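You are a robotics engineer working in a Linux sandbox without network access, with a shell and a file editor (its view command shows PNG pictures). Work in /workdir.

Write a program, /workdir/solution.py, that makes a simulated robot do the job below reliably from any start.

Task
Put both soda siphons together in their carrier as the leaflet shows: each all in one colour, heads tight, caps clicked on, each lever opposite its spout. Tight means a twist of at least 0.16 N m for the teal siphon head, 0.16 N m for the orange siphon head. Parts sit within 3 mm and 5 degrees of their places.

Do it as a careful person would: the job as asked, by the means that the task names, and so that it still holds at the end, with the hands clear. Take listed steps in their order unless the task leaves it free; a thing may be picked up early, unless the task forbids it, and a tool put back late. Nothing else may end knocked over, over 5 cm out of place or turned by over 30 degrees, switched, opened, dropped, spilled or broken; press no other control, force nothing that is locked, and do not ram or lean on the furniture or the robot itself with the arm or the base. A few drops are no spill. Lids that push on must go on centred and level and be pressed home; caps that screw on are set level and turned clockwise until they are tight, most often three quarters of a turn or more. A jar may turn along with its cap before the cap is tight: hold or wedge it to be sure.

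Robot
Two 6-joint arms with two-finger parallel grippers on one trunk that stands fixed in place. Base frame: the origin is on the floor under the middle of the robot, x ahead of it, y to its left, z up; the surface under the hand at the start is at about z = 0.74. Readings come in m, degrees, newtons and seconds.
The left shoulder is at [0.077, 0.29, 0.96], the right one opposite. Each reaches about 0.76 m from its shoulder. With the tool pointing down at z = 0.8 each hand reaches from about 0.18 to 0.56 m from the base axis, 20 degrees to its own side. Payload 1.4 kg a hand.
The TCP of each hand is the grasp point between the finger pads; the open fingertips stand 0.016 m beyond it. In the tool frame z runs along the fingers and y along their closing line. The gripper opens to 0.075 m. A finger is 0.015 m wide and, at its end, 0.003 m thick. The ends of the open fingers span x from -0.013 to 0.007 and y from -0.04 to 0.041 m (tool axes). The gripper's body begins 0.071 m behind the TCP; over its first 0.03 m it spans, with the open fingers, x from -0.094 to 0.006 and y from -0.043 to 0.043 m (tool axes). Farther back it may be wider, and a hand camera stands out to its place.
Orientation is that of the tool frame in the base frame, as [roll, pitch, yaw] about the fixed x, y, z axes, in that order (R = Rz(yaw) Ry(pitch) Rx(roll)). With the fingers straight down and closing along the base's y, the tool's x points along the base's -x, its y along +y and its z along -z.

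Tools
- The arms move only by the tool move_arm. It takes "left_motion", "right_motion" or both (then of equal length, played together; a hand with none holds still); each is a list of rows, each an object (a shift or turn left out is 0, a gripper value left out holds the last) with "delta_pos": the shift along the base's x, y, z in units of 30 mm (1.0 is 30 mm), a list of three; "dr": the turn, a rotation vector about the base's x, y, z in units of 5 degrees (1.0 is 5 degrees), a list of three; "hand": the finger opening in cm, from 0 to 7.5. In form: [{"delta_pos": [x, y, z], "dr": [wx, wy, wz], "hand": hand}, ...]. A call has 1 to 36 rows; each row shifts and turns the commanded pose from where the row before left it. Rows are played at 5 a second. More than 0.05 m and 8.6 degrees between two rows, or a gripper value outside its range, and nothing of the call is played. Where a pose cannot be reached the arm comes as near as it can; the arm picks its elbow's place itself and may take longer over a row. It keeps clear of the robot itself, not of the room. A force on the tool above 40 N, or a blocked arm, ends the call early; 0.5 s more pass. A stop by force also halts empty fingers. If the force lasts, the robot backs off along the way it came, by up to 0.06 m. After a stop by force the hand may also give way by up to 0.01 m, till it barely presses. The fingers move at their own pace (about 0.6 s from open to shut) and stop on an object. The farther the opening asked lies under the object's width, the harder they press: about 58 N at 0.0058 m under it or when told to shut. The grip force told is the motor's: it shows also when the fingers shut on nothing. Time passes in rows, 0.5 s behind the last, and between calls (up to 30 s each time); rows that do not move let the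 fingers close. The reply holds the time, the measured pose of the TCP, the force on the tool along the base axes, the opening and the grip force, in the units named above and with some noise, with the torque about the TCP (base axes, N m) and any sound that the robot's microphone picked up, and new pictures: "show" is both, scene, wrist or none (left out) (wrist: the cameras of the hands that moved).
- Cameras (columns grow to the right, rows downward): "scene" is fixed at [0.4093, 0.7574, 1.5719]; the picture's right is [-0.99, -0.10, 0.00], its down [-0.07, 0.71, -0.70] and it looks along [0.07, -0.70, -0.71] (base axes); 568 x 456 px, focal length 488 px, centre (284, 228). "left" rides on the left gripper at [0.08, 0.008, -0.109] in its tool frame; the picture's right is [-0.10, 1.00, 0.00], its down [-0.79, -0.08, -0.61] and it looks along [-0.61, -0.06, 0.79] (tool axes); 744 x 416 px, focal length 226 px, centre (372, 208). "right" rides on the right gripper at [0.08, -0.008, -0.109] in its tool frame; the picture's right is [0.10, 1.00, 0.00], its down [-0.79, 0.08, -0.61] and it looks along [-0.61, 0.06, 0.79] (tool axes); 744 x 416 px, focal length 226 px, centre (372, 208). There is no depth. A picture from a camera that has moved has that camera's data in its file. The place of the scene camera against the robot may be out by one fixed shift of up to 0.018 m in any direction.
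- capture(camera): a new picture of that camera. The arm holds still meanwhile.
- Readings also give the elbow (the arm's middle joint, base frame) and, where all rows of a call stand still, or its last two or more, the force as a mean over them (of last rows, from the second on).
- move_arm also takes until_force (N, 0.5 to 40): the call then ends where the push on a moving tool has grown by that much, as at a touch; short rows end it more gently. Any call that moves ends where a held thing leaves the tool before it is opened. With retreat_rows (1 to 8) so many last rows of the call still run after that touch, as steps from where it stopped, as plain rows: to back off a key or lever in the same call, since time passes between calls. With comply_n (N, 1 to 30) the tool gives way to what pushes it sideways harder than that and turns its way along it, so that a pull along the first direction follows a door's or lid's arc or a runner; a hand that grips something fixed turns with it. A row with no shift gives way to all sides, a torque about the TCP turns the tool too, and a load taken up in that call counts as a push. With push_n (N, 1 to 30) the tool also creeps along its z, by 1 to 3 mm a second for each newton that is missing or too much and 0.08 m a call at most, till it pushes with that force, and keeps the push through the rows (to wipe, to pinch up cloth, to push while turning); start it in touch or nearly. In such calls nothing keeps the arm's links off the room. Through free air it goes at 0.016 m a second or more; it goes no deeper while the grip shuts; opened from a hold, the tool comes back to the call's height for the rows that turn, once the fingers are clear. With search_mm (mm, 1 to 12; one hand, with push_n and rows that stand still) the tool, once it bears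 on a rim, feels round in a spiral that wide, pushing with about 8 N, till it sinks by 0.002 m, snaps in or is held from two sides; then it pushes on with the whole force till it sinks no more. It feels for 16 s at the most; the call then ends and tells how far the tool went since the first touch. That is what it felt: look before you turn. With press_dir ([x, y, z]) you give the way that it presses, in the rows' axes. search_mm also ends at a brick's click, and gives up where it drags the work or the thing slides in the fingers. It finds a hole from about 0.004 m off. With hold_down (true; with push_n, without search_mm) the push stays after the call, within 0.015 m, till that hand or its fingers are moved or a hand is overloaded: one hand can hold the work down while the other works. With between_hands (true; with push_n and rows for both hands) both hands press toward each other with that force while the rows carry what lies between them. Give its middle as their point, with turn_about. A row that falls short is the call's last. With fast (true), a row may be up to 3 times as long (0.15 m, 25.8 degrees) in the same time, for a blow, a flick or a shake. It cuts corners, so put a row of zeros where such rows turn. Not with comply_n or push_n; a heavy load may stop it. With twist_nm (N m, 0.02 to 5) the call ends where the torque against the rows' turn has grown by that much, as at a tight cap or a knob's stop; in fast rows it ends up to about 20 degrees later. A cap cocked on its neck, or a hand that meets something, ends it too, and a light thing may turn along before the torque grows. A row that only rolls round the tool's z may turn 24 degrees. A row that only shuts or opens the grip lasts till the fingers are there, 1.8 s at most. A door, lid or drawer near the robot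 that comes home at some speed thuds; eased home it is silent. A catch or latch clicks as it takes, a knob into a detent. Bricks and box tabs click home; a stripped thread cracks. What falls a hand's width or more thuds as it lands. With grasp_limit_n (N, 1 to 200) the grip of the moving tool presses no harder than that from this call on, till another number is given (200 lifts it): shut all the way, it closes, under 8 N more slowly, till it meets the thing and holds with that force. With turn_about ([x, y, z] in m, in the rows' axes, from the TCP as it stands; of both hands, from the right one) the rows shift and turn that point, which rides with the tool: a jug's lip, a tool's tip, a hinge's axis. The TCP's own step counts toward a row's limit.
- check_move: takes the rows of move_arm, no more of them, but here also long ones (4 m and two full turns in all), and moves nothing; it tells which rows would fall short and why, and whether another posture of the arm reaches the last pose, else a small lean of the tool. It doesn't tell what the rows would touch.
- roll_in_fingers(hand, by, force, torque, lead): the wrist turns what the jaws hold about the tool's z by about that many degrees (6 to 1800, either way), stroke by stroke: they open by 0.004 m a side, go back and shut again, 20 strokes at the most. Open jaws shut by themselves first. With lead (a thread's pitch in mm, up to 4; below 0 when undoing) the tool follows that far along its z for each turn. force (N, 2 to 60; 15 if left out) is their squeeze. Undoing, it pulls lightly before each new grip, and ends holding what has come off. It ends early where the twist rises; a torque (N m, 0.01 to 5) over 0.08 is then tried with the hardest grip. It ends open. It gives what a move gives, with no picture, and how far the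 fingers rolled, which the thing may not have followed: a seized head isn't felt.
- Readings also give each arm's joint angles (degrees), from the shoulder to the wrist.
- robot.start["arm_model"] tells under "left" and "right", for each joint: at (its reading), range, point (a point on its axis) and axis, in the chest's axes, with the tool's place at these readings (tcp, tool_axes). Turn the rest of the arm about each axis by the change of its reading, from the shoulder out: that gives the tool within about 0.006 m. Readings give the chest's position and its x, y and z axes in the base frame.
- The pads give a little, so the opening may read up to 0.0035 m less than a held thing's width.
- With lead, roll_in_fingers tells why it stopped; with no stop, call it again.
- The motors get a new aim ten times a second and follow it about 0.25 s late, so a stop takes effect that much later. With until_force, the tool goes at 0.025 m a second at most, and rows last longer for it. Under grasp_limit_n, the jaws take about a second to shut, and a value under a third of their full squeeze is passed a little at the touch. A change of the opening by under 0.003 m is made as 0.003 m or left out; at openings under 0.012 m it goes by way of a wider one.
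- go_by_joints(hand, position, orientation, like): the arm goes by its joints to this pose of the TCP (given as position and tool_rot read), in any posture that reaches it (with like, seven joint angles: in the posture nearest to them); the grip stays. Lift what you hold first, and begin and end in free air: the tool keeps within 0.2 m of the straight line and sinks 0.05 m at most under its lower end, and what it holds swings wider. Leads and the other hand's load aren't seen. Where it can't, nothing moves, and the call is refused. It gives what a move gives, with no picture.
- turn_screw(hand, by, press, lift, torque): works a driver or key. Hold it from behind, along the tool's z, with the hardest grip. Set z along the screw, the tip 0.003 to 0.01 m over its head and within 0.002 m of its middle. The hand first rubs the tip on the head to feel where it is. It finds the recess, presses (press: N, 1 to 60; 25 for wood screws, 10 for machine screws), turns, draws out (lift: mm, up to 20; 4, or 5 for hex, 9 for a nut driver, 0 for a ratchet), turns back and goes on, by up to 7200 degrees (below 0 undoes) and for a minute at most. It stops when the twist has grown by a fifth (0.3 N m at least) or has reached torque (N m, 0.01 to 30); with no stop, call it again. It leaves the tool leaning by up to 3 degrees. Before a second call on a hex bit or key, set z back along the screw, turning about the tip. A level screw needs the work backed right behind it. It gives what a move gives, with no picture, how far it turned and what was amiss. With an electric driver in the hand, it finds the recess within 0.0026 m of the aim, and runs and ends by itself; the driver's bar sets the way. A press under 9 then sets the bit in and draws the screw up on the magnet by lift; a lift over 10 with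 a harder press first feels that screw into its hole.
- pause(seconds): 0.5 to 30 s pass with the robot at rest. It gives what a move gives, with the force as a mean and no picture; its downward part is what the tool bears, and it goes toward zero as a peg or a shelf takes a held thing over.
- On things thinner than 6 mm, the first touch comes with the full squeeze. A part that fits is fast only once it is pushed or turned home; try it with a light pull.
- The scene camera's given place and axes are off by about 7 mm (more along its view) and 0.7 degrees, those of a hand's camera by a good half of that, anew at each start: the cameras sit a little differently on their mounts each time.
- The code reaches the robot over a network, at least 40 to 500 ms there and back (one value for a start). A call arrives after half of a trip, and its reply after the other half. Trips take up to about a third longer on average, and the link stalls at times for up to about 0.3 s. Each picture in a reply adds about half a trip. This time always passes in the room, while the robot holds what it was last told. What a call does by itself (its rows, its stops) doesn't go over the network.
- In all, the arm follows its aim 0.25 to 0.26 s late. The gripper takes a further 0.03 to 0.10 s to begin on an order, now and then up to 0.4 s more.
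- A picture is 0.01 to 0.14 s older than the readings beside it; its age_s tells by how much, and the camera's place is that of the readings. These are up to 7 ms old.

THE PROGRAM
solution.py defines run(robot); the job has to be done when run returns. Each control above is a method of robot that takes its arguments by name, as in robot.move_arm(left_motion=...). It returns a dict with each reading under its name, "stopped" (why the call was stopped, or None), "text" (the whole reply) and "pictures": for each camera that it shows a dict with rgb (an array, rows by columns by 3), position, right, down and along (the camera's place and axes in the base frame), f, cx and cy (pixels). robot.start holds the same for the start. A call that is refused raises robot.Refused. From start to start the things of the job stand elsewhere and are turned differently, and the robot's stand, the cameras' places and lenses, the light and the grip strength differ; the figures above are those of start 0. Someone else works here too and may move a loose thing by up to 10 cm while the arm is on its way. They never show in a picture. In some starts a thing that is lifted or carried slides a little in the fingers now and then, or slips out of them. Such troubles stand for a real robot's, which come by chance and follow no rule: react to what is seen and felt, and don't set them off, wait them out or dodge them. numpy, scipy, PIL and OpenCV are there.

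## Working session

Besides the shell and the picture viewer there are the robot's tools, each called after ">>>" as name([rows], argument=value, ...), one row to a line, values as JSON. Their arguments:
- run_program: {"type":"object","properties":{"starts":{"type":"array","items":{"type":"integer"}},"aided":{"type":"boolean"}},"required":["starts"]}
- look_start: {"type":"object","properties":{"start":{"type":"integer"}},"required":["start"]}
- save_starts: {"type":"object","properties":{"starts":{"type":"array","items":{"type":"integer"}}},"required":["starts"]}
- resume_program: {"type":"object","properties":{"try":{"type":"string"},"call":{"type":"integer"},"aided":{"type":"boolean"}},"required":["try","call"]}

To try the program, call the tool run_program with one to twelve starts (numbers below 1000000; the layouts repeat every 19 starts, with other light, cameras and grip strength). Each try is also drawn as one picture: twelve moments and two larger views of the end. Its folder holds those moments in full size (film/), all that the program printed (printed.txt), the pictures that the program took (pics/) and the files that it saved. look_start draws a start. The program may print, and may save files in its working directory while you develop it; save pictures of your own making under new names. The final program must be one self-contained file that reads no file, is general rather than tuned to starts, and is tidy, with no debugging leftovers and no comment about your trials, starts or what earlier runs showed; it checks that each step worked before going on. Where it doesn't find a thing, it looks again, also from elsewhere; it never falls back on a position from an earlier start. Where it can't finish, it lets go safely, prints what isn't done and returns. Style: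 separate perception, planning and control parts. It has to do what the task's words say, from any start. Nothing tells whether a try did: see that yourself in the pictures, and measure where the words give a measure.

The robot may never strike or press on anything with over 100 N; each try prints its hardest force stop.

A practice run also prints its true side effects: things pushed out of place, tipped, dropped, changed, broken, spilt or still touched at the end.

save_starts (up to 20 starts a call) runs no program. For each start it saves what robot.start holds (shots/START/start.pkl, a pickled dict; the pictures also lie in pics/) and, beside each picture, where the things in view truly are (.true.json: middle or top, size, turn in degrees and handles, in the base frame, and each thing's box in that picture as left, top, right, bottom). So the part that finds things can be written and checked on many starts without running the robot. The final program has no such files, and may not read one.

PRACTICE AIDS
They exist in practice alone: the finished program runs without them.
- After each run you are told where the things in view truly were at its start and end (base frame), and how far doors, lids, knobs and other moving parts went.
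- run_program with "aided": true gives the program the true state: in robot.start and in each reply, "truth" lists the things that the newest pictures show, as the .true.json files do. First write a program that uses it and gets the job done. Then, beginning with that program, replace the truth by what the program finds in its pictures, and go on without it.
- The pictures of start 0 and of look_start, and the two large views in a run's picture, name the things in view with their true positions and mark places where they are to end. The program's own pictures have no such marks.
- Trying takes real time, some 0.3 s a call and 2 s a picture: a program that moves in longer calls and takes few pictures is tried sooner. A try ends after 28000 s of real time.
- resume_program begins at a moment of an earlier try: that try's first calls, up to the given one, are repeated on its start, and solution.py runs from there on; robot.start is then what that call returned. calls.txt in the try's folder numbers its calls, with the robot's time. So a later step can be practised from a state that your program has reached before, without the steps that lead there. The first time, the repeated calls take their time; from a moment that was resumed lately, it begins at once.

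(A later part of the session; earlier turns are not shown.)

```bash
cd /workdir && wc -l src/*.py && ls && ls runs | tail -20
```

```text
   182 src/control.py
   162 src/debug.py
   148 src/find.py
   184 src/geometry.py
   612 src/job.py
    68 src/parts.py
   340 src/plan.py
   139 src/shapes.py
   175 src/view.py
   405 src/world.py
  2415 total
__pycache__
a.txt
b.txt
build.py
dev.json
dev.py
e1.py
e10.py
e11.py
e12.py
e2.py
e3.py
e4.py
e5.py
e6.py
e7.py
e8.py
e9.py
fitshape.py
g.py
l.py
mont.py
old
pics
ps.log
refit.py
reg.py
runs
shots
solution.py
src
start0
sub.py
t1.py
t10.py
t11.py
t12.py
t13.py
t14.py
t15.py
t16.py
t17.py
t18.py
t19.py
t2.py
t20.py
t3.py
t4.py
t5.py
t6.py
t7.py
t8.py
t9.py
v
v.py
views0.pkl
020_start0
021_start0
022_start0
023_start0
024_start0
025_start1
025_start2
025_start6
026_start19
026_start20
026_start21
026_start23
026_start24
026_start25
026_start26
026_start28
026_start29
026_start30
026_start31
026_start34
```

```bash
cd /workdir && cat src/job.py
```

```text
# ======================================================================================
# Control: moving through free air and looking about
# ======================================================================================

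# Tool poses of the left hand that overlook the table from a safe height: x, y, bearing, tilt, roll.
LOOKOUTS = [(0.35, 0.25, -10, 6, 70), (0.37, 0.12, -30, 8, -15), (0.48, 0.14, -10, 30, 10), (0.48, 0.4, -5, 30, -20), (0.34, 0.35, 15, 6, -60)]


class Scout:
    """Both arms and all cameras, working on the estimate of the world."""

    def __init__(self, robot):
        self.robot, self.world = robot, World(robot.start)
        self.arms = {hand: Arm(robot, self.world, hand) for hand in self.world.hands.values()}
        self.chance = np.random.default_rng(0)

    def go(self, hand, goal, gap=None):
        """Takes a hand to a posture if there is a free way."""
        route = find_route(self.world, hand, goal, max(hand.gap, gap or 0))
        if route is not None and (gap is not None or span(hand.reading, goal) > 0.02):
            self.arms[hand].follow_route(route, gap)
        return route is not None

    def park(self, hand):
        return self.go(hand, parking_posture(self.world, hand))

    def travel(self, hand, postures, gap=None):
        """Takes a hand to the first of these postures; the other hand makes way for all of them."""
        other, widest = self.world.other(hand), max(hand.gap, gap or 0)
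        if not np.isfinite(postures).all():
            return False
        crowded = min(clearance(hand, postures, widest, other.bodies()) - clearance(hand, postures, widest, [])) < -0.01
        return not crowded and self.go(hand, postures[0], gap) or self.park(other) and self.go(hand, postures[0], gap)

    def watch(self, hand, points, **wishes):
        """Takes a hand's camera to where it sees the points."""
        goal = find_viewpoint(self.world, hand, points, **wishes)
        return goal is not None and self.go(hand, goal)

    def look(self, name, with_fingers=False):
        world = self.world
        view = world.view_of(name, self.robot.capture(camera=name)['pictures'][name])
        if with_fingers:
            world.fit(view, world.hands[name].fingers)
        sightings = world.track(view)
        world.remember(view)
        return sightings

    def find(self, things, views, near=None):
        """Seeks in so many of the latest views those of the things that are unknown or were missed."""
        world = self.world
        finder, new = Finder(world, world.views[-views:]), []
        for thing in [thing for thing in things if thing.missed or not thing.found]:
            thing.found = False
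            T, agreement, view = finder.best_pose(thing, near)
            if agreement > (0.15 if thing.kind == 'pin' else 0.25):
                spread = six((6 * MM, 6 * MM, 0), (0, 0, 8 * DEG)) + (abs(T[2, 2]) < 0.5) * six(0.2 * MM, 2 * DEG)
                thing.reset(finder.with_spin(thing, T), spread, Thing.SLIDES, camera=view.camera)
                new.append(thing)
        for tube, sign in zip(world.tubes, (1, -1)):
            if world.stand in new and not tube.found and not tube.upset:
                tube.reset(world.stand.T @ shift(sign * STAND_HOLE, 0, STAND_FLOOR), six((0.3 * MM, 0.3 * MM, 0), (DEG, DEG, 0)),
                           Thing.SNUG, world.stand)
        for rider in [thing for thing in world.known() if any(support in new for support in thing.supports())]:
            rider.missed = False
        for view in finder.views if new else []:
            world.fit(view, new)

    def tour(self, hand, wanted, scatter=0.0):
        """Looks over the hand's half of the table, seeking the wanted things in each picture."""
        sign = 1 if hand.side == 'left' else -1
        for k, lookout in enumerate(LOOKOUTS):
            x, y, bearing, tilt, roll = self.chance.normal(lookout, scatter * np.array([0.03, 0.06, 15, 6, 15]))
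            goal = hand.readings_for(tool_pose((x, sign * y, 0.99 + 0.03 * scatter), sign * bearing * DEG, tilt * DEG, sign * roll * DEG))
            if (np.isfinite(strain(goal)) and clearance(hand, goal[None], 0.075, obstacles_for(self.world, hand))[0] > 0.015
                    and self.travel(hand, goal[None], (0.075, 0.03)[k % 2])):
                self.look(hand.side, with_fingers=not scatter)
                self.find(wanted, 3)
                if not scatter:
                    self.world.table_edge = Finder(self.world, self.world.views).table_edge() or self.world.table_edge
                elif all(thing.found for thing in wanted):
                    return
        self.park(hand)

    def survey(self):
        """Finds the big things first and learns the arms' errors from them, then finds the small ones."""
        world = self.world
        big = [world.carrier, *world.bottles, world.stand]
        for name in ('scene', *world.hands):
            self.look(name, with_fingers=name != 'scene')
            world.table_edge = Finder(world, world.views).table_edge() or world.table_edge
            self.find(big, 3)
        for hand in self.arms:
            self.tour(hand, big)
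        self.look('scene')
        world.leaflet.reset(Finder(world, world.views).leaflet_pose(), np.zeros(6), Thing.SLIDES)
        wanted = [thing for thing in world.things if thing.kind != 'tube']
        self.find(wanted, World.MEMORY)
        for hand in self.arms:
            if not all(thing.found for thing in wanted):
                self.tour(hand, wanted, scatter=1.0)

    def empty_hands(self, point):
        """The hands that hold nothing, the one whose arm stands nearer to a point first."""
        return sorted((hand for hand in self.arms if self.world.load_of(hand) is None), key=lambda hand: norm(point - hand.foot.T[:3, 3]))

    def glance(self, point, **wishes):
        """Looks at a point from somewhere new, with an empty hand's camera if one can get there."""
        for hand in self.empty_hands(point):
            if self.watch(hand, np.array([point]), chance=self.chance, **wishes):
                return self.look(hand.side)
        return self.look('scene')

    def search(self, thing):
        """Seeks a thing that is unknown or was missed: first around its last place, then all over the table."""
        world, last = self.world, thing.middle
        for name in ('scene', *world.hands):
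            self.look(name)
        for looks in range(3, 7) if thing.found or thing.upset else ():
            if looks > 3 or thing.parent is not None:
                self.glance(last, nearest=0.25, least_drop=40 * DEG)
            self.find([thing], looks, near=(last, 0.14 + 0.03 * (looks - 3)))
            if thing.found:
                break
            thing.upset = True
        for hand in self.empty_hands(last) * 2:
            if not thing.found:
                self.tour(hand, [thing], scatter=1.0)
        if not thing.found:
            raise Setback(f'the {thing.name} is nowhere to be seen')
        thing.upset = True

    def review(self, things):
        """Searches for those of the things that are in doubt, each after what it stands on."""
        for thing in things:
            for each in (*thing.supports()[::-1], thing):
                if (each.missed or not each.found) and each.parent not in self.arms:
                    self.search(each)


# ======================================================================================
# Control: taking things and putting them down
# ======================================================================================

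# For each kind of part: the grip's force and the weight in N, how much the grip may squash it, and how high it is lifted.
HANDLING = {'bottle': (40, 1.0, 5 * MM, 0.063), 'seal': (1.5, 0, 9 * MM, 0.04), 'tube': (20, 0, 5 * MM, 0.075),
            'head': (40, 0.4, 5 * MM, 0.045), 'pin': (25, 0.2, 5 * MM, 0.04), 'cap': (25, 0.1, 5 * MM, 0.04)}


class Handler(Scout):
    """Moves loose parts."""

    def hover(self, hand, tool, rise, gap=None):
        """Takes a hand to straight above a pose."""
        if not self.travel(hand, hand.readings_for(shift(z=[rise, 0]) @ tool), gap):
            raise Setback(f'the {hand.name} finds no free way')
        self.arms[hand].clear_height = tool[2, 3] + rise

    def rise(self, hand):
        """Lifts a hand straight up from among the things, as far as it reaches."""
        arm = self.arms[hand]
        heights = np.linspace(arm.clear_height - hand.T[2, 3], 0, 12)
        reached = np.isfinite(strain(hand.readings_for(shift(z=heights) @ hand.T), DEG))
        if reached.any() and heights[reached][0] > 5 * MM:
            arm.glide(shift(z=heights[reached][0]) @ hand.T)

    def check_sight(self, hand, *things):
        """Looks with a hand's camera, and makes sure that the things are still where they are believed."""
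        load = self.world.load_of(hand)
        if load is not None:
            load.shake(0.3)
        sightings = self.look(hand.side)
        for thing in things:
            if thing.missed:
                raise Setback(f"the {thing.name} isn't where it was")
        return sightings

    def take(self, part, leg):
        """Gets hold of a part and lifts it, unless it turns out to lie elsewhere."""
        hand, arm = leg.hand, self.arms[leg.hand]
        grasp = inverse(part.T) @ leg.tool
        self.hover(hand, leg.tool, leg.rise, leg.width + OPENING)
        for thing in (part, *part.supports()):
            thing.shake()
        self.check_sight(hand, part, *part.supports())
        if (abs(mismatch(leg.tool, part.T @ grasp)) > six(0.01, 8 * DEG)).any():
            return
        arm.trim(shift(z=leg.rise) @ part.T @ grasp, six((3 * MM, 3 * MM, 12 * MM), 4 * DEG), pulses=5)
        arm.glide(shift(z=4 * MM) @ part.T @ grasp)
        self.check_sight(hand, part)
        arm.trim(part.T @ grasp, six(MM, 2 * DEG))
        self.grip(hand, part, leg.width)
        self.rise(hand)
        self.check_sight(hand, part)

    def grip(self, hand, part, width):
        """Shuts the fingers, which centre the part and square it up."""
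        force, weight, squash, _ = HANDLING[part.kind]
        self.arms[hand].fingers(0, force)
        if not -squash < hand.gap - width < 2 * MM:
            part.shake(4)
            raise Setback(f'the fingers missed the {part.name}')
        held = inverse(hand.T) @ part.T
        nearest = held[:3, 3] - (held[:3, 3] @ held[:3, 2]) * held[:3, 2]
        squaring = np.cross(held[:3, 2], held[:3, 2] * (1, 0, 1))
        held = shift(y=-nearest[1]) @ about(nearest, displacement(six(0, squaring))) @ held
        part.reset(hand.T @ held, np.zeros(6), Thing.IN_GRIP, hand)
        part.shake()
        part.loosen(six(0, (0, 0, 4 * DEG)), part.T)
        self.arms[hand].burden = weight

    def release(self, hand, part, support, play):
        self.arms[hand].burden = 0.0
        part.attach(support, play)
        self.arms[hand].fingers(hand.gap + OPENING)

    def set_down(self, part, leg):
        hand, arm = leg.hand, self.arms[leg.hand]
        self.hover(hand, leg.tool, leg.rise)
        self.check_sight(hand, part)
        arm.glide(shift(z=7 * MM) @ leg.place @ inverse(part.T) @ hand.T)
        self.check_sight(hand, part)
        arm.trim(shift(z=MM) @ leg.place @ inverse(part.T) @ hand.T, six((5 * MM, 5 * MM, 1.2 * MM), (1.5 * DEG, 1.5 * DEG, 4 * DEG)), part.middle)
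        landing = pose((part.middle - carry(leg.place, part.shape.middle)) * (1, 1, 0)) @ leg.place
        self.release(hand, part, None, Thing.SLIDES)
        part.reset(landing, 2 * Thing.SLIDES + (abs(landing[2, 2]) < 0.5) * six(0.2 * MM, DEG), Thing.SLIDES)
        part.upset = True
        self.rise(hand)
        self.check_sight(hand, part)

    def put_aside(self, part):
        """Sets a held part down on a free spot of the table."""
        tables = table_poses(self.world, part)
        leg = Transfer(self.world, part, np.concatenate(tables), (0, 0.045)).best_leg() if tables else None
        if leg is None:
            raise Setback(f'there is nowhere to put the {part.name} down')
        self.set_down(part, leg)

    def bring(self, part, goals, rises):
        """Gets hold of a part so that it can go to one of the goals, and hovers with it over that one."""
        for _ in range(9):
            leg = next_leg(self.world, part, goals(), rises())
            if leg is None:
                break
            if part.parent not in self.arms:
                self.take(part, leg)
            elif leg.at_goal:
                self.hover(leg.hand, leg.tool, leg.rise)
                return leg.hand
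            else:
                self.set_down(part, leg)
        raise Setback(f'there is no way to bring the {part.name} to its place')

    def recover(self):
        """After a setback, finds out what the hands still hold, and lifts them from among the things."""
        next(iter(self.arms.values())).wait(1.5)
        for hand, arm in self.arms.items():
            load = self.world.load_of(hand)
            if load is not None and hand.gap < 3.5 * MM:
                load.attach(None, Thing.SLIDES)
                load.found, load.upset, arm.burden, load = False, True, 0.0, None
            if load is None and arm.shut:
                arm.fingers(max(arm.opening, hand.gap + 0.008))
            self.rise(hand)


# ======================================================================================
# The job: fitting a part to its base
# ======================================================================================

class Joint:
    """How a part sits on its base: where, how deep in, how high above that it is clear, and how nearly it must be aimed."""

    def __init__(self, part, base, place, depth, rise, aim):
        self.part, self.base, self.place = part, base, place
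        self.depth, self.rise, self.aim = depth * MM, rise * MM, aim * MM
        self.confirmed, self.tries = False, 0

    def made(self):
        return self.confirmed and self.part.found and self.part.parent is self.base and not self.part.missed

    def goals(self):
        return self.base.T @ self.place @ turn('z', SPINS[:1 if self.part.kind == 'cap' else None])

    def rises(self):
        """How high the part must be lifted from where it is, and from how high it comes down on its base."""
        return self.rise if self.part.parent is self.base else HANDLING[self.part.kind][3], self.rise

    def seat(self, height=0.0):
        """The part's pose at a height above its home; all but caps may keep the turn that they have."""
        T = self.base.T @ self.place
        spin = 0 if self.part.kind == 'cap' else heading((inverse(T) @ self.part.T)[:2, 0])
        return T @ turn('z', spin) @ shift(z=height)

    def tool(self, height):
        """The pose of the hand that holds the part there."""
        return self.seat(height) @ inverse(self.part.T) @ self.part.parent.T

    def offset(self):
        """Where the part is, seen from its seat."""
< truncated lines 301-327 >
...r(self.world, self.world.views[-views:]).spin_scores(thing, thing.T, spins)
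        if abs(wrap(spins[scores.argmax()])) > 7 * DEG and scores.max() > scores[0] + 6:
            thing.put(thing.T @ turn('z', spins[scores.argmax()]), thing.parent)
            thing.loosen(six(0, (0, 0, 4 * DEG)), thing.T)

    def line_up(self, hand, joint, cameras):
        """Holds the part square to its base, a little above the hole."""
        arm, height = self.arms[hand], joint.depth + 0.012
        arm.glide(joint.tool(height))
        for _ in range(2):
            self.look_at_joint(hand, joint, cameras)
            if joint.part.kind == 'cap':
                self.check_spin(joint.part, 1 + len(cameras))
            turned = abs(joint.offset()[3:]).max()
            arm.trim(joint.tool(height), six((2 * MM, 2 * MM, 4 * MM), 1.2 * DEG), joint.part.T[:3, 3], pulses=8)
            if turned < 5 * DEG:
                break
        arm.glide(joint.tool(joint.depth + 0.006), step=0.004)

    def enter(self, hand, joint, cameras):
        """Aims the part at its hole along the arc that the shoulder alone will give, then lowers it along that arc."""
        arm, part = self.arms[hand], joint.part
        tolerance = six((joint.aim, joint.aim, 1.5 * MM), (2.2 * DEG, 2.2 * DEG, 2 * DEG if part.kind == 'cap' else 5 * DEG))
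        for looks in range(6):
            arc = joint_twists(hand.frames(hand.reading), joint.seat(joint.depth)[:3, 3])[:3, 1]
            start, axes = pose(-unit(arc) * 3.5 * MM) @ joint.tool(joint.depth), along(np.zeros(3), arc)[:3, :3]
            if looks and abs(arm.error(start, part.T[:3, 3], tolerance, axes)[0]).max() < 1.2 + 0.2 * looks:
                break
            arm.trim(start, tolerance, part.T[:3, 3], axes, pulses=14)
            self.look_at_joint(hand, joint, cameras)
        for _ in range(8):
            left = joint.offset()[2] - (joint.depth - 0.005)
            if left < 0.7 * MM:
                break
            arm.pulse(np.eye(6)[1] * min(left, 0.003) / norm(arc))
        if joint.depth > 0.015:
            self.look_at_joint(hand, joint, cameras)
        if joint.offset()[2] > joint.depth - 0.0025:
            raise Setback(f"the {part.name} doesn't go in")

    def push_home(self, hand, joint):
        """Lowers a part that has entered, and presses it where it needs that."""
        arm, kind = self.arms[hand], joint.part.kind
        if kind == 'cap':
            arm.fingers(0, 50)
            arm.heard = ''
            for force in (18, 22, 26):
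                if 'snap' not in arm.heard:
                    arm.press(force)
        elif kind == 'head':
            arm.press(5)
        else:
            for _ in range(2):
                if joint.offset()[2] > 2.5 * MM:
                    arm.glide(joint.tool(0), step=0.004 + 0.03 * joint.offset()[2], free=False)
        self.check_sight(hand, joint.part)
        if joint.offset()[2] > 4.5 * MM:
            raise Setback(f'the {joint.part.name} stops short of its seat')

    def confirm(self, joint, cameras, height=1.5 * MM):
        """Looks whether a part that is no longer held sits in its seat."""
        part = joint.part
        part.reset(joint.seat() if part.kind != 'cap' else joint.seat() @ turn('z', joint.offset()[5]), Thing.LOOSE, Thing.SNUG, joint.base)
        sightings = [self.look(name).get(part) for name in cameras]
        for _ in range(2):
            if not any(sighting and sighting.agrees for sighting in sightings):
                sightings.append(self.glance(carry(joint.seat(), part.shape.skin.max(0) * UP), through=[part]).get(part))
        seen = any(sighting and sighting.agrees for sighting in sightings)
        part.missed = not seen
        joint.confirmed = seen and (abs(joint.offset()) < six((2.5 * MM, 2.5 * MM, height), 5 * DEG)).all()
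        if not joint.confirmed:
            raise Setback(f"the {part.name} doesn't sit in its place")
        play = 1.0 if part.kind in ('bottle', 'head') else 0.3
        part.expect(joint.seat(), six((play * MM, play * MM, 0.3 * MM + (part.kind == 'head') * MM), (play * DEG, play * DEG, 1)), joint.base)

    def fit(self, joint):
        """Brings a part to its base and puts it home."""
        part = joint.part
        joint.tries, joint.confirmed = joint.tries + 1, False
        self.review([joint.base, part])
        if part.parent in self.arms and joint.tries % 3 == 0:
            self.put_aside(part)
        hand = self.bring(part, joint.goals, joint.rises)
        for thing in (joint.base, *joint.base.supports()):
            thing.shake()
        self.check_sight(hand, part, joint.base, *joint.base.supports())
        cameras = self.call_observer(hand, joint)
        self.line_up(hand, joint, cameras)
        self.enter(hand, joint, cameras)
        self.push_home(hand, joint)
        clicked = part.kind != 'cap' or 'snap' in self.arms[hand].heard
        self.release(hand, part, joint.base, Thing.LOOSE)
        self.arms[hand].clear_height = hand.T[2, 3] + 0.04
        self.rise(hand)
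        self.confirm(joint, [hand.side, *cameras], (2.5 if part.kind == 'head' else 1.5 if clicked else 0.8) * MM)


# ======================================================================================
# The job: screwing a head on
# ======================================================================================

class Thread:
    """A head on its bottle, and what is known of the turning so far."""
    PITCH, FOOT, SEAT = 0.003, 0.154, 0.145

    def __init__(self, joint):
        self.joint, self.head, self.bottle = joint, joint.part, joint.base
        self.turned, self.free_torques, self.hard_strokes, self.hard_turn = 0.0, [], 0, 0.0
        self.faced = False

    def height(self):
        return (inverse(self.bottle.T) @ self.head.T)[2, 3]

    def tight(self):
        """The head is down on its seat, and has gone on resisting while the bottle was pressed into its pocket."""
        return self.hard_strokes >= 2 or self.hard_turn > 500 * DEG

    def advance(self, angle):
        """Moves the head's estimate by a clockwise turn."""
        sink = np.clip(self.PITCH * angle / (2 * math.pi), 0, max(self.height() - self.SEAT, 0))
        self.head.put(self.head.T @ turn('z', -angle) @ shift(z=-sink), self.bottle)
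        self.head.loosen(six((0.2 * MM, 0.2 * MM, 0.1 * MM + 0.6 * sink), (0.3 * DEG, 0.3 * DEG, 1.5 * DEG + 0.07 * abs(angle))), self.head.T)
        self.bottle.loosen(six((0.7 * MM, 0.7 * MM, 0), (0.2 * DEG, 0.2 * DEG, 0)), self.bottle.T)
        self.bottle.parent.shake()
        self.turned += angle


class Assembler(Fitter):
    """Takes the leaflet's steps in their order."""
    TRIES = 8

    def swing_to(self, sweep, bearing):
        """Takes the open fingers around the head to a bearing, and shuts them on it."""
        hand, arm, head = sweep.hand, self.arms[sweep.hand], sweep.head
        now = sweep.bearing()
        if norm(hand.T[:3, 3] - sweep.tool(now)[:3, 3]) > 0.012 or not sweep.last - 0.2 < now < sweep.first + 0.2:
            self.hover(hand, sweep.tool(bearing), 0.035, Sweep.OPEN + 0.01)
            self.check_sight(hand, head)
            arm.trim(sweep.tool(bearing, 0.035), six((3 * MM, 3 * MM, 12 * MM), 4 * DEG), pulses=5)
            arm.glide(sweep.tool(bearing, 0.003))
        else:
            way = eased(3 + int(abs(bearing - now) / (6 * DEG)))
            arm.run(hand.readings_for(sweep.tool(now + (bearing - now) * way, 0.001 + 0.005 * np.sin(math.pi * way) ** 0.5)))
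        self.check_sight(hand, head, head.parent)
        arm.trim(sweep.tool(bearing), six((1.5 * MM, 1.5 * MM, 1.2 * MM), (2.5 * DEG, 2.5 * DEG, 5 * DEG)))
        arm.fingers(0, 40)
        if not 22 * MM < hand.gap < 36 * MM:
            raise Setback(f'the fingers missed the {head.name}')

    def stroke(self, thread, sweep, angle, push):
        """Turns the head clockwise by an angle while pushing down. Returns the torque about the upright at the end."""
        hand, arm = sweep.hand, self.arms[sweep.hand]
        self.swing_to(sweep, sweep.last + angle)
        start, way = sweep.bearing(), eased(4 + int(angle / (5 * DEG)))
        rows = np.arange(len(way))
        pushes = np.minimum(push * np.minimum((rows + 1) / 4, 1), 10 + 2.5 * rows[::-1])
        try:
            return arm.bear_down(hand.readings_for(sweep.tool(start + (sweep.last - start) * way)), pushes)
        finally:
            thread.advance(start - sweep.bearing())

    def sweep_for(self, thread):
        self.review([thread.head])
        sweep = find_sweep(self.world, thread.head)
        if sweep is None:
            raise Setback(f'no hand can turn the {thread.head.name}')
        other = self.world.other(sweep.hand)
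        postures = sweep.hand.readings_for(sweep.tool(np.linspace(sweep.first, sweep.last, 9)))
        if clearance(sweep.hand, postures, Sweep.OPEN, other.bodies()).min() < 0.035:
            self.park(other)
        return sweep

    def tighten(self, thread):
        """Screws the head down stroke by stroke. Pushing down wedges the bottle against turning along."""
        sweep = self.sweep_for(thread)
        while not thread.tight():
            if thread.turned > 500 * DEG and thread.height() > thread.FOOT - 1.5 * MM:
                thread.turned, thread.joint.confirmed = 0.0, False
                raise Setback(f"the {thread.head.name}'s thread doesn't take")
            if thread.turned > 2200 * DEG:
                raise Setback(f"the {thread.head.name} doesn't get tight")
            hard, before = thread.height() < thread.SEAT + 1.5 * MM or thread.turned > 1150 * DEG, thread.turned
            torque = self.stroke(thread, sweep, sweep.first - sweep.last, 20 if hard else 8)
            self.arms[sweep.hand].fingers(Sweep.OPEN)
            if not hard:
                thread.free_torques.append(torque)
            elif thread.height() < thread.SEAT + 1.2 * MM:
                thread.hard_turn += thread.turned - before
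                thread.hard_strokes += torque > np.median(thread.free_torques or [0.1]) + 0.08
        thread.joint.place = shift(z=thread.SEAT)
        thread.head.expect(thread.joint.seat(), six(0.3 * MM, (0.3 * DEG, 0.3 * DEG, 1)), thread.bottle)

    def face_front(self, thread):
        """Turns the tight head on, with its bottle, till the spout points to the carrier's front."""
        head, carrier, sweep = thread.head, self.world.carrier, self.sweep_for(thread)
        hand, arm = sweep.hand, self.arms[sweep.hand]

        def ahead():
            return wrap(heading(head.T[:2, 0]) - heading(carrier.T[:2, 0] * -np.sign(carrier.T[0, 0])))

        for _ in range(10):
            head.loosen(six(0, (0, 0, 2 * DEG)), head.T)
            self.check_sight(hand, head)
            self.look('scene')
            self.check_spin(head, 2)
            if abs(ahead()) < 2.5 * DEG:
                thread.faced = True
                return self.rise(hand)
            left = (ahead() + 25 * DEG) % (2 * math.pi) - 25 * DEG
            self.stroke(thread, sweep, np.clip(left, 10 * DEG, sweep.first - sweep.last), 2) if left > 10 * DEG else self.swing_to(sweep, sweep.last + 10 * DEG)
            for _ in range(3 * (abs(ahead()) < 30 * DEG)):
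                self.check_sight(hand, head)
                self.look('scene')
                start = sweep.bearing()
                if abs(ahead()) > 1.5 * DEG:
                    arm.trim(sweep.tool(start - ahead()), six(1.5 * MM, (2 * DEG, 2 * DEG, DEG)), pulses=6)
                    thread.advance(start - sweep.bearing())
                else:
                    break
            arm.fingers(Sweep.OPEN)
        raise Setback(f"the {head.name}'s spout doesn't point to the front")

    def steps(self):
        """The leaflet's steps: what each is called, which siphon it is for, a test of whether it is done, and the action."""
        world = self.world
        seals, tubes, pins = (sorted(pair, key=lambda part: -part.T[1, 3]) for pair in (world.seals, world.tubes, world.pins))
        side = np.sign(world.carrier.T[1, 1])
        joints = ([Joint(bottle, world.carrier, shift(0, side * y, POCKET_FLOOR), 33, 63, 0.8) for bottle, y in zip(world.bottles, (POCKET_Y, -POCKET_Y))]
                  + [Joint(*pair, shift(z=0.148), 7, 35, 0.35) for pair in zip(seals, world.bottles)]
                  + [Joint(*pair, shift(z=0.033), 130, 155, 0.4) for pair in zip(tubes, world.bottles)]
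                  + [Joint(*pair, shift(z=Thread.FOOT), 9, 50, 0.45) for pair in zip(world.heads, world.bottles)]
                  + [Joint(*pair, shift(z=0.036), 20, 45, 0.35) for pair in zip(pins, world.heads)]
                  + [Joint(*pair, shift(z=0.0463), 9.5, 45, 0.35) for pair in zip(world.caps, world.heads)])
        steps = []
        for k, joint in enumerate(joints):
            colour = world.bottles[k % 2].colour
            steps.append(Step(f'fitting the {joint.part.kind}', colour, joint.made, functools.partial(self.fit, joint)))
            if joint.part.kind == 'head':
                thread = Thread(joint)
                steps += [Step('tightening the head', colour, thread.tight, functools.partial(self.tighten, thread)),
                          Step('turning the spout to the front', colour, lambda thread=thread: thread.faced, functools.partial(self.face_front, thread))]
        return steps

    def attempt(self, action, recovering):
        """Returns whether an action went through without a setback."""
        try:
            if recovering:
                self.recover()
            action()
            return True
        except Setback as setback:
            print(f'Setback: {setback}')
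            return False

    def leave(self):
        """Puts down what is still held, and takes the hands clear."""
        for hand in self.arms:
            self.rise(hand)
            if self.world.load_of(hand) is not None:
                self.put_aside(self.world.load_of(hand))
        for hand in self.arms:
            self.park(hand)

    def work(self):
        went_well = any(self.attempt(self.survey, k > 0) for k in range(3))
        steps = self.steps()
        while (step := next(iter(open_steps(steps)), None)) and step.tries < self.TRIES:
            step.tries += 1
            went_well = self.attempt(step.action, not went_well)
        any(self.attempt(self.leave, k > 0 or not went_well) for k in range(3))
        for step in open_steps(steps):
            print(f'Not done: {step.name} of the {step.colour} siphon')


class Step:
    def __init__(self, name, colour, done, action):
        self.name, self.colour, self.done, self.action, self.tries = name, colour, done, action, 0


def open_steps(steps):
    """The steps that aren't done, less those whose work a later step has already covered."""
    return [step for k, step in enumerate(steps) if not any(later.done() for later in steps[k:] if later.colour == step.colour)]


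def run(robot):
    Assembler(robot).work()
```

```bash
cd /workdir && sed -n 298,330p src/job.py; cat src/parts.py src/control.py
```

```text
    def offset(self):
        """Where the part is, seen from its seat."""
        return mismatch(np.eye(4), inverse(self.seat()) @ self.part.T)


class Fitter(Handler):
    """Fits parts together."""

    def call_observer(self, hand, joint):
        """Brings the other hand's camera to see the joint from the side. Returns the cameras that see it."""
        other, seat = self.world.other(hand), joint.seat()
        points = carry(seat, np.outer([0.004, 0.008, 0.012], UP) + joint.depth * UP)
        seated, is_cap = hand.readings_for(joint.tool(0)), joint.part.kind == 'cap'
        if is_cap:
            points = np.vstack([points, carry(seat, np.outer([-0.045, -0.04], (1, 0, 0)) + 0.03 * UP)])
        watched = self.watch(other, points, across=unit((points[0] - hand.camera.T[:3, 3]) * (1, 1, 0)),
                             also_clear=hand.bodies(seated) if np.isfinite(seated).all() else (), through=[joint.part],
                             least_drop=35 * DEG * is_cap, chance=self.chance if joint.tries > 1 else None)
        return [other.side] * watched + ['scene'] * (is_cap or not watched)

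    def look_at_joint(self, hand, joint, cameras):
        self.check_sight(hand, joint.part, joint.base)
        for name in cameras:
            self.look(name)

    def check_spin(self, thing, views):
        """Turns a head or cap about its own axis if so many of the latest views show its spout or lever elsewhere."""
        spins = np.arange(0, 360, 6) * DEG
        scores = Finder(self.world, self.world.views[-views:]).spin_scores(thing, thing.T, spins)
        if abs(wrap(spins[scores.argmax()])) > 7 * DEG and scores.max() > scores[0] + 6:
            thing.put(thing.T @ turn('z', spins[scores.argmax()]), thing.parent)
            thing.loosen(six(0, (0, 0, 4 * DEG)), thing.T)
# ======================================================================================
# Models: the parts and the robot
# ======================================================================================

POCKET_Y, POCKET_FLOOR, STAND_HOLE, STAND_FLOOR = 0.062, 0.012, 0.032, 0.008
PROFILES = {
    'bottle': [(0, 0), (35.2, 0), (37.9, 3), (37.9, 78), (37, 87), (34, 95), (28.5, 102), (20.7, 108), (15.8, 114), (15.8, 138),
               (14.7, 139), (14.7, 153.6), (14, 155), (9.2, 155), (9.2, 10), (0, 10)],
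    'seal': [(4.5, 0), (7.5, 0), (8.7, 2), (8.7, 7), (13.5, 7), (13.5, 15), (5.8, 15), (4.5, 13.5)],
    'tube': [(0, 0), (4, 0), (4, 130), (9, 130), (9, 142), (0, 142)],
    'head': [(15.4, 0), (20.6, 0), (20.6, 30.9), (17.7, 35.5), (16.6, 37.8), (16.6, 46.3), (12.6, 46.3), (12.6, 55.8), (6.5, 55.8),
             (6.5, 37), (15.4, 37)],
    'pin': [(0, 0), (5.2, 0), (5.8, 1.1), (5.8, 21.4), (7.8, 21.4), (7.8, 30.9), (7.4, 32), (0, 32)],
    'cap': [(13, 0), (16.8, 0), (16.8, 22.2), (11.9, 27.1), (0, 27.1), (0, 23), (13, 23)],
}
SPOUT = [(17, 0, 32.8), (30.7, 0, 32.8), (44.5, 0, 25.6), (47.3, 0, 15.7)]
LEVER = [(-13, 20.1), (-30.7, 21.1), (-45.5, 12.5)]
LEAFLET = (420, 297, 27)
# How a part can rest on the table, the usual way first: its lean from upright, and the turns about its own axis that go with it.
RESTS = {'carrier': [(0, None)], 'stand': [(0, None)], 'bottle': [(0, None), (90, [0])], 'seal': [(0, None), (180, None), (90, [0])],
         'tube': [(87.8, [0])], 'head': [(90, [75, -75]), (107, [69, -69]), (0, None)], 'pin': [(0, None), (180, None), (85, [0])],
         'cap': [(0, None), (180, None), (90, [105, -105])]}
ROUND = ('bottle', 'seal', 'tube', 'pin')


def part_shape(kind, colour):
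    """A part stands on z = 0; a head's spout points along x, and a cap's lever the other way."""
    if kind == 'carrier':
        pockets = [Lathe(colour, [(0, 12), (39.4, 12), (39.4, 45), (0, 45)], shift(y=y)) for y in (POCKET_Y, -POCKET_Y)]
        return Shape([box(colour, (-55, 55), (-122, 122), (0, 45))], pockets)
    if kind == 'stand':
        return Shape([box(colour, (-55, 55), (-35, 35), (0, 8)), box(colour, (-55, 55), (-20, 20), (8, 58))])
    if kind == 'leaflet':
        w, h, lean = LEAFLET
        return Shape([box(colour, (0, 4), (-w / 2, w / 2), (0, h), turn('y', lean * DEG))])
    solids = [Lathe(colour, PROFILES[kind])]
    if kind == 'head':
        solids += [rod('steel', a, b, 3.1) for a, b in zip(SPOUT, SPOUT[1:])]
    if kind == 'cap':
        solids += [Hull('steel', [(x, y, z + t) for x, z in ends for y in (-5, 5) for t in (0, 3)]) for ends in zip(LEVER, LEVER[1:])]
    return Shape(solids)


def resting(shape, lean, spin=0.0):
    """The pose of a shape that rests on the table, with the middle of its axis over the origin."""
    T = turn('y', lean * DEG) @ turn('z', spin * DEG) @ shift(z=-shape.middle[2])
    return shift(z=TABLE - carry(T, shape.solids[0].skin)[:, 2].min()) @ T


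# Cuts through a finger: z, the far edge's x, and the thickness at the near and the far edge.
FINGER = [(16, -4.4, 2.2, 2.2), (12, -9.7, 3, 3), (-11, -27, 7.05, 4), (-27, -40, 13.7, 7), (-40, -57, 19, 12), (-51, -82, 23.5, 18)]
FINGER_NEAR = 6.2


def finger_shape(sign):
    cuts = [[(x, sign * y, z) for x, thick in ((FINGER_NEAR, near), (far_x, far)) for y in (0, thick)] for z, far_x, near, far in FINGER]
    return Shape([Hull('black', a + b) for a, b in zip(cuts, cuts[1:])] + [box('black', (-88, 6), (0, sign * 23.5), (-68, -51))])


FINGERS = {sign: finger_shape(sign) for sign in (1, -1)}
PALM = Shape([box('black', (-94, 6), (-46, 46), (-101, -62)), rod('black', (-44, 0, -200), (-44, 0, -101), 32)])
CAMERA_BODY = Shape([box('black', (-12, 12), (-15, 15), (-31, 0), shift(0.08, 0, -0.109) @ turn('y', -37.7 * DEG)),
                     rod('black', (-20, 0, -135), (88, 0, -125), 9)])
WALL = Shape([box('paint', (-400, 1200), (-200, -20), (600, 1600))])
# The arm's links as rods: the joint that carries one, its ends and its radius.
RODS = [(1, (0, 0, 20), (0, 0, 300), 48), (2, (-25, 0, 58), (245, 0, 60), 40), (3, (0, 0, -100), (0, 0, 30), 40),
        (3, (0, 0, -74), (85, 0, -74), 34)]
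LINKS = [(joint, Shape([rod('black', a, b, radius)])) for joint, a, b, radius in RODS]
# ======================================================================================
# Control: one arm
# ======================================================================================

class Setback(Exception):
    """Something didn't go as planned; the step may be tried anew."""


def eased(rows):
    """Fractions of a way, row by row: speeding up over three rows, and slowing down over the last three."""
    middles = np.arange(rows) + 0.5
    speeds = np.minimum(np.minimum(middles, rows - middles), 3)
    return np.cumsum(speeds) / speeds.sum()


def row_lengths(postures):
    """How many rows of the longest kind each step between these postures would fill."""
    tools = forward(np.array(postures))
    steps = mismatch(tools[:-1], tools[1:])
    return np.maximum(norm(steps[:, :3], axis=1) / 0.046, norm(steps[:, 3:], axis=1) / (8 * DEG))


class Arm:
    """Drives an arm joint by joint. Each joint is a spring with dry friction, so its command has to lead it."""
    STIFFNESS = np.array([80, 80, 80, 10, 10, 10.0])
    FRICTION = np.array([0.4, 1.3, 1.1, 1.0, 0.7, 0.6]) * DEG
    BREAKAWAY, PULSE_GAIN = np.array([0.8, 2.1, 1.2, 1.15, 0.95, 0.75]) * DEG, 2.2
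    SUBSETS = np.array(list(itertools.product((0, 1), repeat=6)))[1:]

    def __init__(self, robot, world, hand):
        self.robot, self.world, self.hand = robot, world, hand
        self.leads, self.kicks = np.outer((1, -1), self.FRICTION), np.outer((1, -1), self.BREAKAWAY)
        self.command, self.heard, self.burden, self.shut, self.opening = hand.reading.copy(), '', 0.0, False, hand.gap
        self.clear_height = 0.0  # straight below this, the hand is down among things

    def yielding(self, force, reading=None):
        """How far the joints' commands must lie off for the tool to exert a force."""
        frames = self.hand.frames(self.hand.reading if reading is None else reading)
        return joint_twists(frames, frames[6, :3, 3])[:3].T @ force / self.STIFFNESS

    @property
    def slack(self):
        """The commands' offset at which no joint creeps."""
        return self.leads.mean(0) + self.yielding(self.burden * UP)

    def call(self, method, path=None, **arguments):
        try:
            reply = method(**arguments)
        except self.robot.Refused as refusal:
            raise Setback(f'a move of the {self.hand.name} was refused: {refusal}') from refusal
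        self.hand.follow(reply, path)
        self.world.other(self.hand).follow(reply)
        self.heard += ''.join(line for line in reply['text'].split('\n') if line.startswith('heard'))
        return reply

    def wait(self, seconds):
        return self.call(self.robot.pause, seconds=seconds)

    def reset_command(self):
        """Makes the robot's own command the pose at which the hand is; after a stop it isn't known."""
        reply, side = self.wait(0.5), self.hand.side
        self.command = self.hand.joints_in(reply)
        self.call(self.robot.go_by_joints, hand=side, position=reply[f'{side}_position'], orientation=reply[f'{side}_tool_rot'],
                  like=reply[f'{side}_joint angles'])

    def play(self, rows, path=None, **options):
        reply = self.call(self.robot.move_arm, path, **{f'{self.hand.side}_motion': rows}, **options)
        if reply['stopped']:
            self.reset_command()
            raise Setback(reply['stopped'])
        return reply

    def send(self, commands, path, gap=None):
        """Plays joint commands as rows, split up where a row would be too long."""
        stations = [self.command]
        for command, length in zip(commands, row_lengths([self.command, *commands])):
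            stations += list(np.linspace(stations[-1], command, 2 + int(length))[1:])
        for first in range(0, len(stations) - 1, 36):
            own = np.array(stations[first:first + 37])
            steps = mismatch(forward(own[:-1]), forward(own[1:])) / six(0.03, 5 * DEG)
            rows = [{'delta_pos': step[:3].tolist(), 'dr': step[3:].tolist()} for step in steps]
            if gap is not None:
                rows[0]['hand'], self.shut, self.opening = float(np.clip(100 * gap, 0, 7.5)), False, gap
            reply = self.play(rows, path)
            self.command = own[-1]
        return reply

    def leading(self, path):
        """The commands that draw the joints along a path, the way each one turns at last, and how far."""
        if not np.isfinite(path).all():
            raise Setback(f"the {self.hand.name} can't reach there")
        start, centre = self.hand.reading, self.slack
        moving = np.ptp(np.vstack([start, path]), axis=0) > 0.3 * DEG
        commands, way, turned_at = [], np.zeros(6), start
        for k, q in enumerate(path):
            ahead = path[min(k + 2, len(path) - 1)] - (path[k - 1] if k else start)
            new_way = np.where(moving & (abs(ahead) > 0.1 * DEG), np.sign(ahead), way)
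            kick, turned_at = 1 + 0.3 * (new_way != way), np.where(new_way != way, q, turned_at)
            way = new_way
            commands.append(np.where(moving, q, start) + centre + way * kick * (self.leads[0] - self.leads[1]) / 2)
        return np.array(commands), way, abs(path[-1] - turned_at)

    def run(self, path, gap=None, free=True):
        """Follows joint readings row by row. In free air, what is left of the way corrects the leads."""
        commands, way, last_stretch = self.leading(path)
        self.send([*commands, commands[-1], commands[-1], np.where(way != 0, path[-1], self.hand.reading) + self.slack], path, gap)
        miss = path[-1] - self.hand.reading
        if free and abs(miss).max() > 4 * DEG:
            self.reset_command()
            raise Setback(f"the {self.hand.name} didn't get there")
        if free:
            self.leads += 0.4 * miss.clip(-DEG, DEG) * (last_stretch > 2 * DEG) * (way == np.array([[1], [-1]]))

    def bear_down(self, path, pushes):
        """Follows joint readings while pushing down by so much in each row. Returns the torque about z at their end.

        The robot stops an arm that lags too far behind its command, sooner in a call's last row.
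        """
        gives = np.array([self.yielding(-UP, q) for q in path])
        lags = np.array([row_lengths([q, q + give])[0] for q, give in zip(path, gives)])
        pushes = np.minimum(pushes, np.append(np.full(len(path) - 1, 4.3), 2.0) / lags)
        reply = self.send(self.leading(path)[0] + gives * pushes[:, None], path)
        self.send([self.hand.reading + self.slack], [self.hand.reading])
        return reply[f'{self.hand.side}_wrist_torque'][2]

    def press(self, force):
        """Pushes down with about that force for a moment."""
        pushes = force * np.array([0.3, 0.6, 0.85, 1, 1, 1, 0.6, 0.25])
        self.bear_down(np.tile(self.hand.reading, (len(pushes), 1)), pushes)

    def follow_route(self, route, gap=None):
        path, self.clear_height = [self.hand.reading], 0.0
        for q in route:
            rows = 3 + int(max(10 * row_lengths(np.linspace(path[-1], q, 9)).max(), span(path[-1], q) / 0.04))
            path += list(path[-1] + np.outer(eased(rows), q - path[-1]))
        self.run(np.array(path[1:]), gap)

    def glide(self, tool, step=0.012, **options):
        """Moves the tool along a straight line, by about `step` in each row."""
        way = mismatch(self.hand.T, tool)
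        rows = 2 + int(max(norm(way[:3]), 0.15 * norm(way[3:])) / step)
        self.run(self.hand.readings_for(between(self.hand.T, tool, eased(rows))), **options)

    def pulse(self, turns):
        """Turns joints by about so much with one short kick, and learns how hard they need to be kicked."""
        start, ways = self.hand.reading, np.sign(turns) == np.array([[1], [-1]])
        kick = (self.kicks * ways).sum(0) + self.PULSE_GAIN * turns
        self.send([start + self.slack + kick, start + self.slack + turns], [start + turns])
        miss = turns - (self.hand.reading - start)
        self.kicks += ways * np.clip(0.8 * miss, -0.25 * DEG, 0.25 * DEG)
        self.kicks = np.outer((1, -1), self.BREAKAWAY) * np.clip(abs(self.kicks) / self.BREAKAWAY, 0.4, 1.8)

    def error(self, tool, point, tolerance, axes=np.eye(3)):
        """What is left of the way to `tool` at a point that rides with it, and the joints' effects, in tolerances."""
        T = self.hand.T
        weights = block_diag(axes.T, axes.T) / tolerance[:, None]
        miss = mismatch(pose(point), tool @ inverse(T) @ pose(point))
        return weights @ miss, weights @ joint_twists(self.hand.frames(self.hand.reading), point)

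    def trim(self, tool, tolerance, point=None, axes=np.eye(3), pulses=12):
        """Nudges the tool to within a tolerance of a pose, each time with those joints that promise most."""
        held = np.zeros(3) if point is None else carry(inverse(self.hand.T), point)
        for _ in range(pulses):
            miss, J = self.error(tool, carry(self.hand.T, held), tolerance, axes)
            if abs(miss).max() < 1:
                return True
            effects, options = (J * J).sum(0), []
            for used in self.SUBSETS:
                turns = np.linalg.solve((J * used).T @ (J * used) + np.diag(0.1 * effects), (J * used).T @ miss)
                left = miss - J @ turns
                options.append((left @ left + effects @ (0.1 * turns ** 2 + used * (0.07 * DEG) ** 2), turns))
            turns = min(options, key=lambda option: option[0])[1]
            if span(turns, 0) > 0.014:
                self.glide(tool)
            else:
                self.pulse(turns)
        return abs(self.error(tool, carry(self.hand.T, held), tolerance, axes)[0]).max() < 1

    def fingers(self, gap, force=None):
        """Opens the fingers to a gap, or shuts them with a force."""
        self.shut, self.opening = force is not None, gap or self.opening
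        self.play([{'hand': float(np.clip(100 * gap, 0, 7.5))}], **({'grasp_limit_n': force} if self.shut else {}))
```

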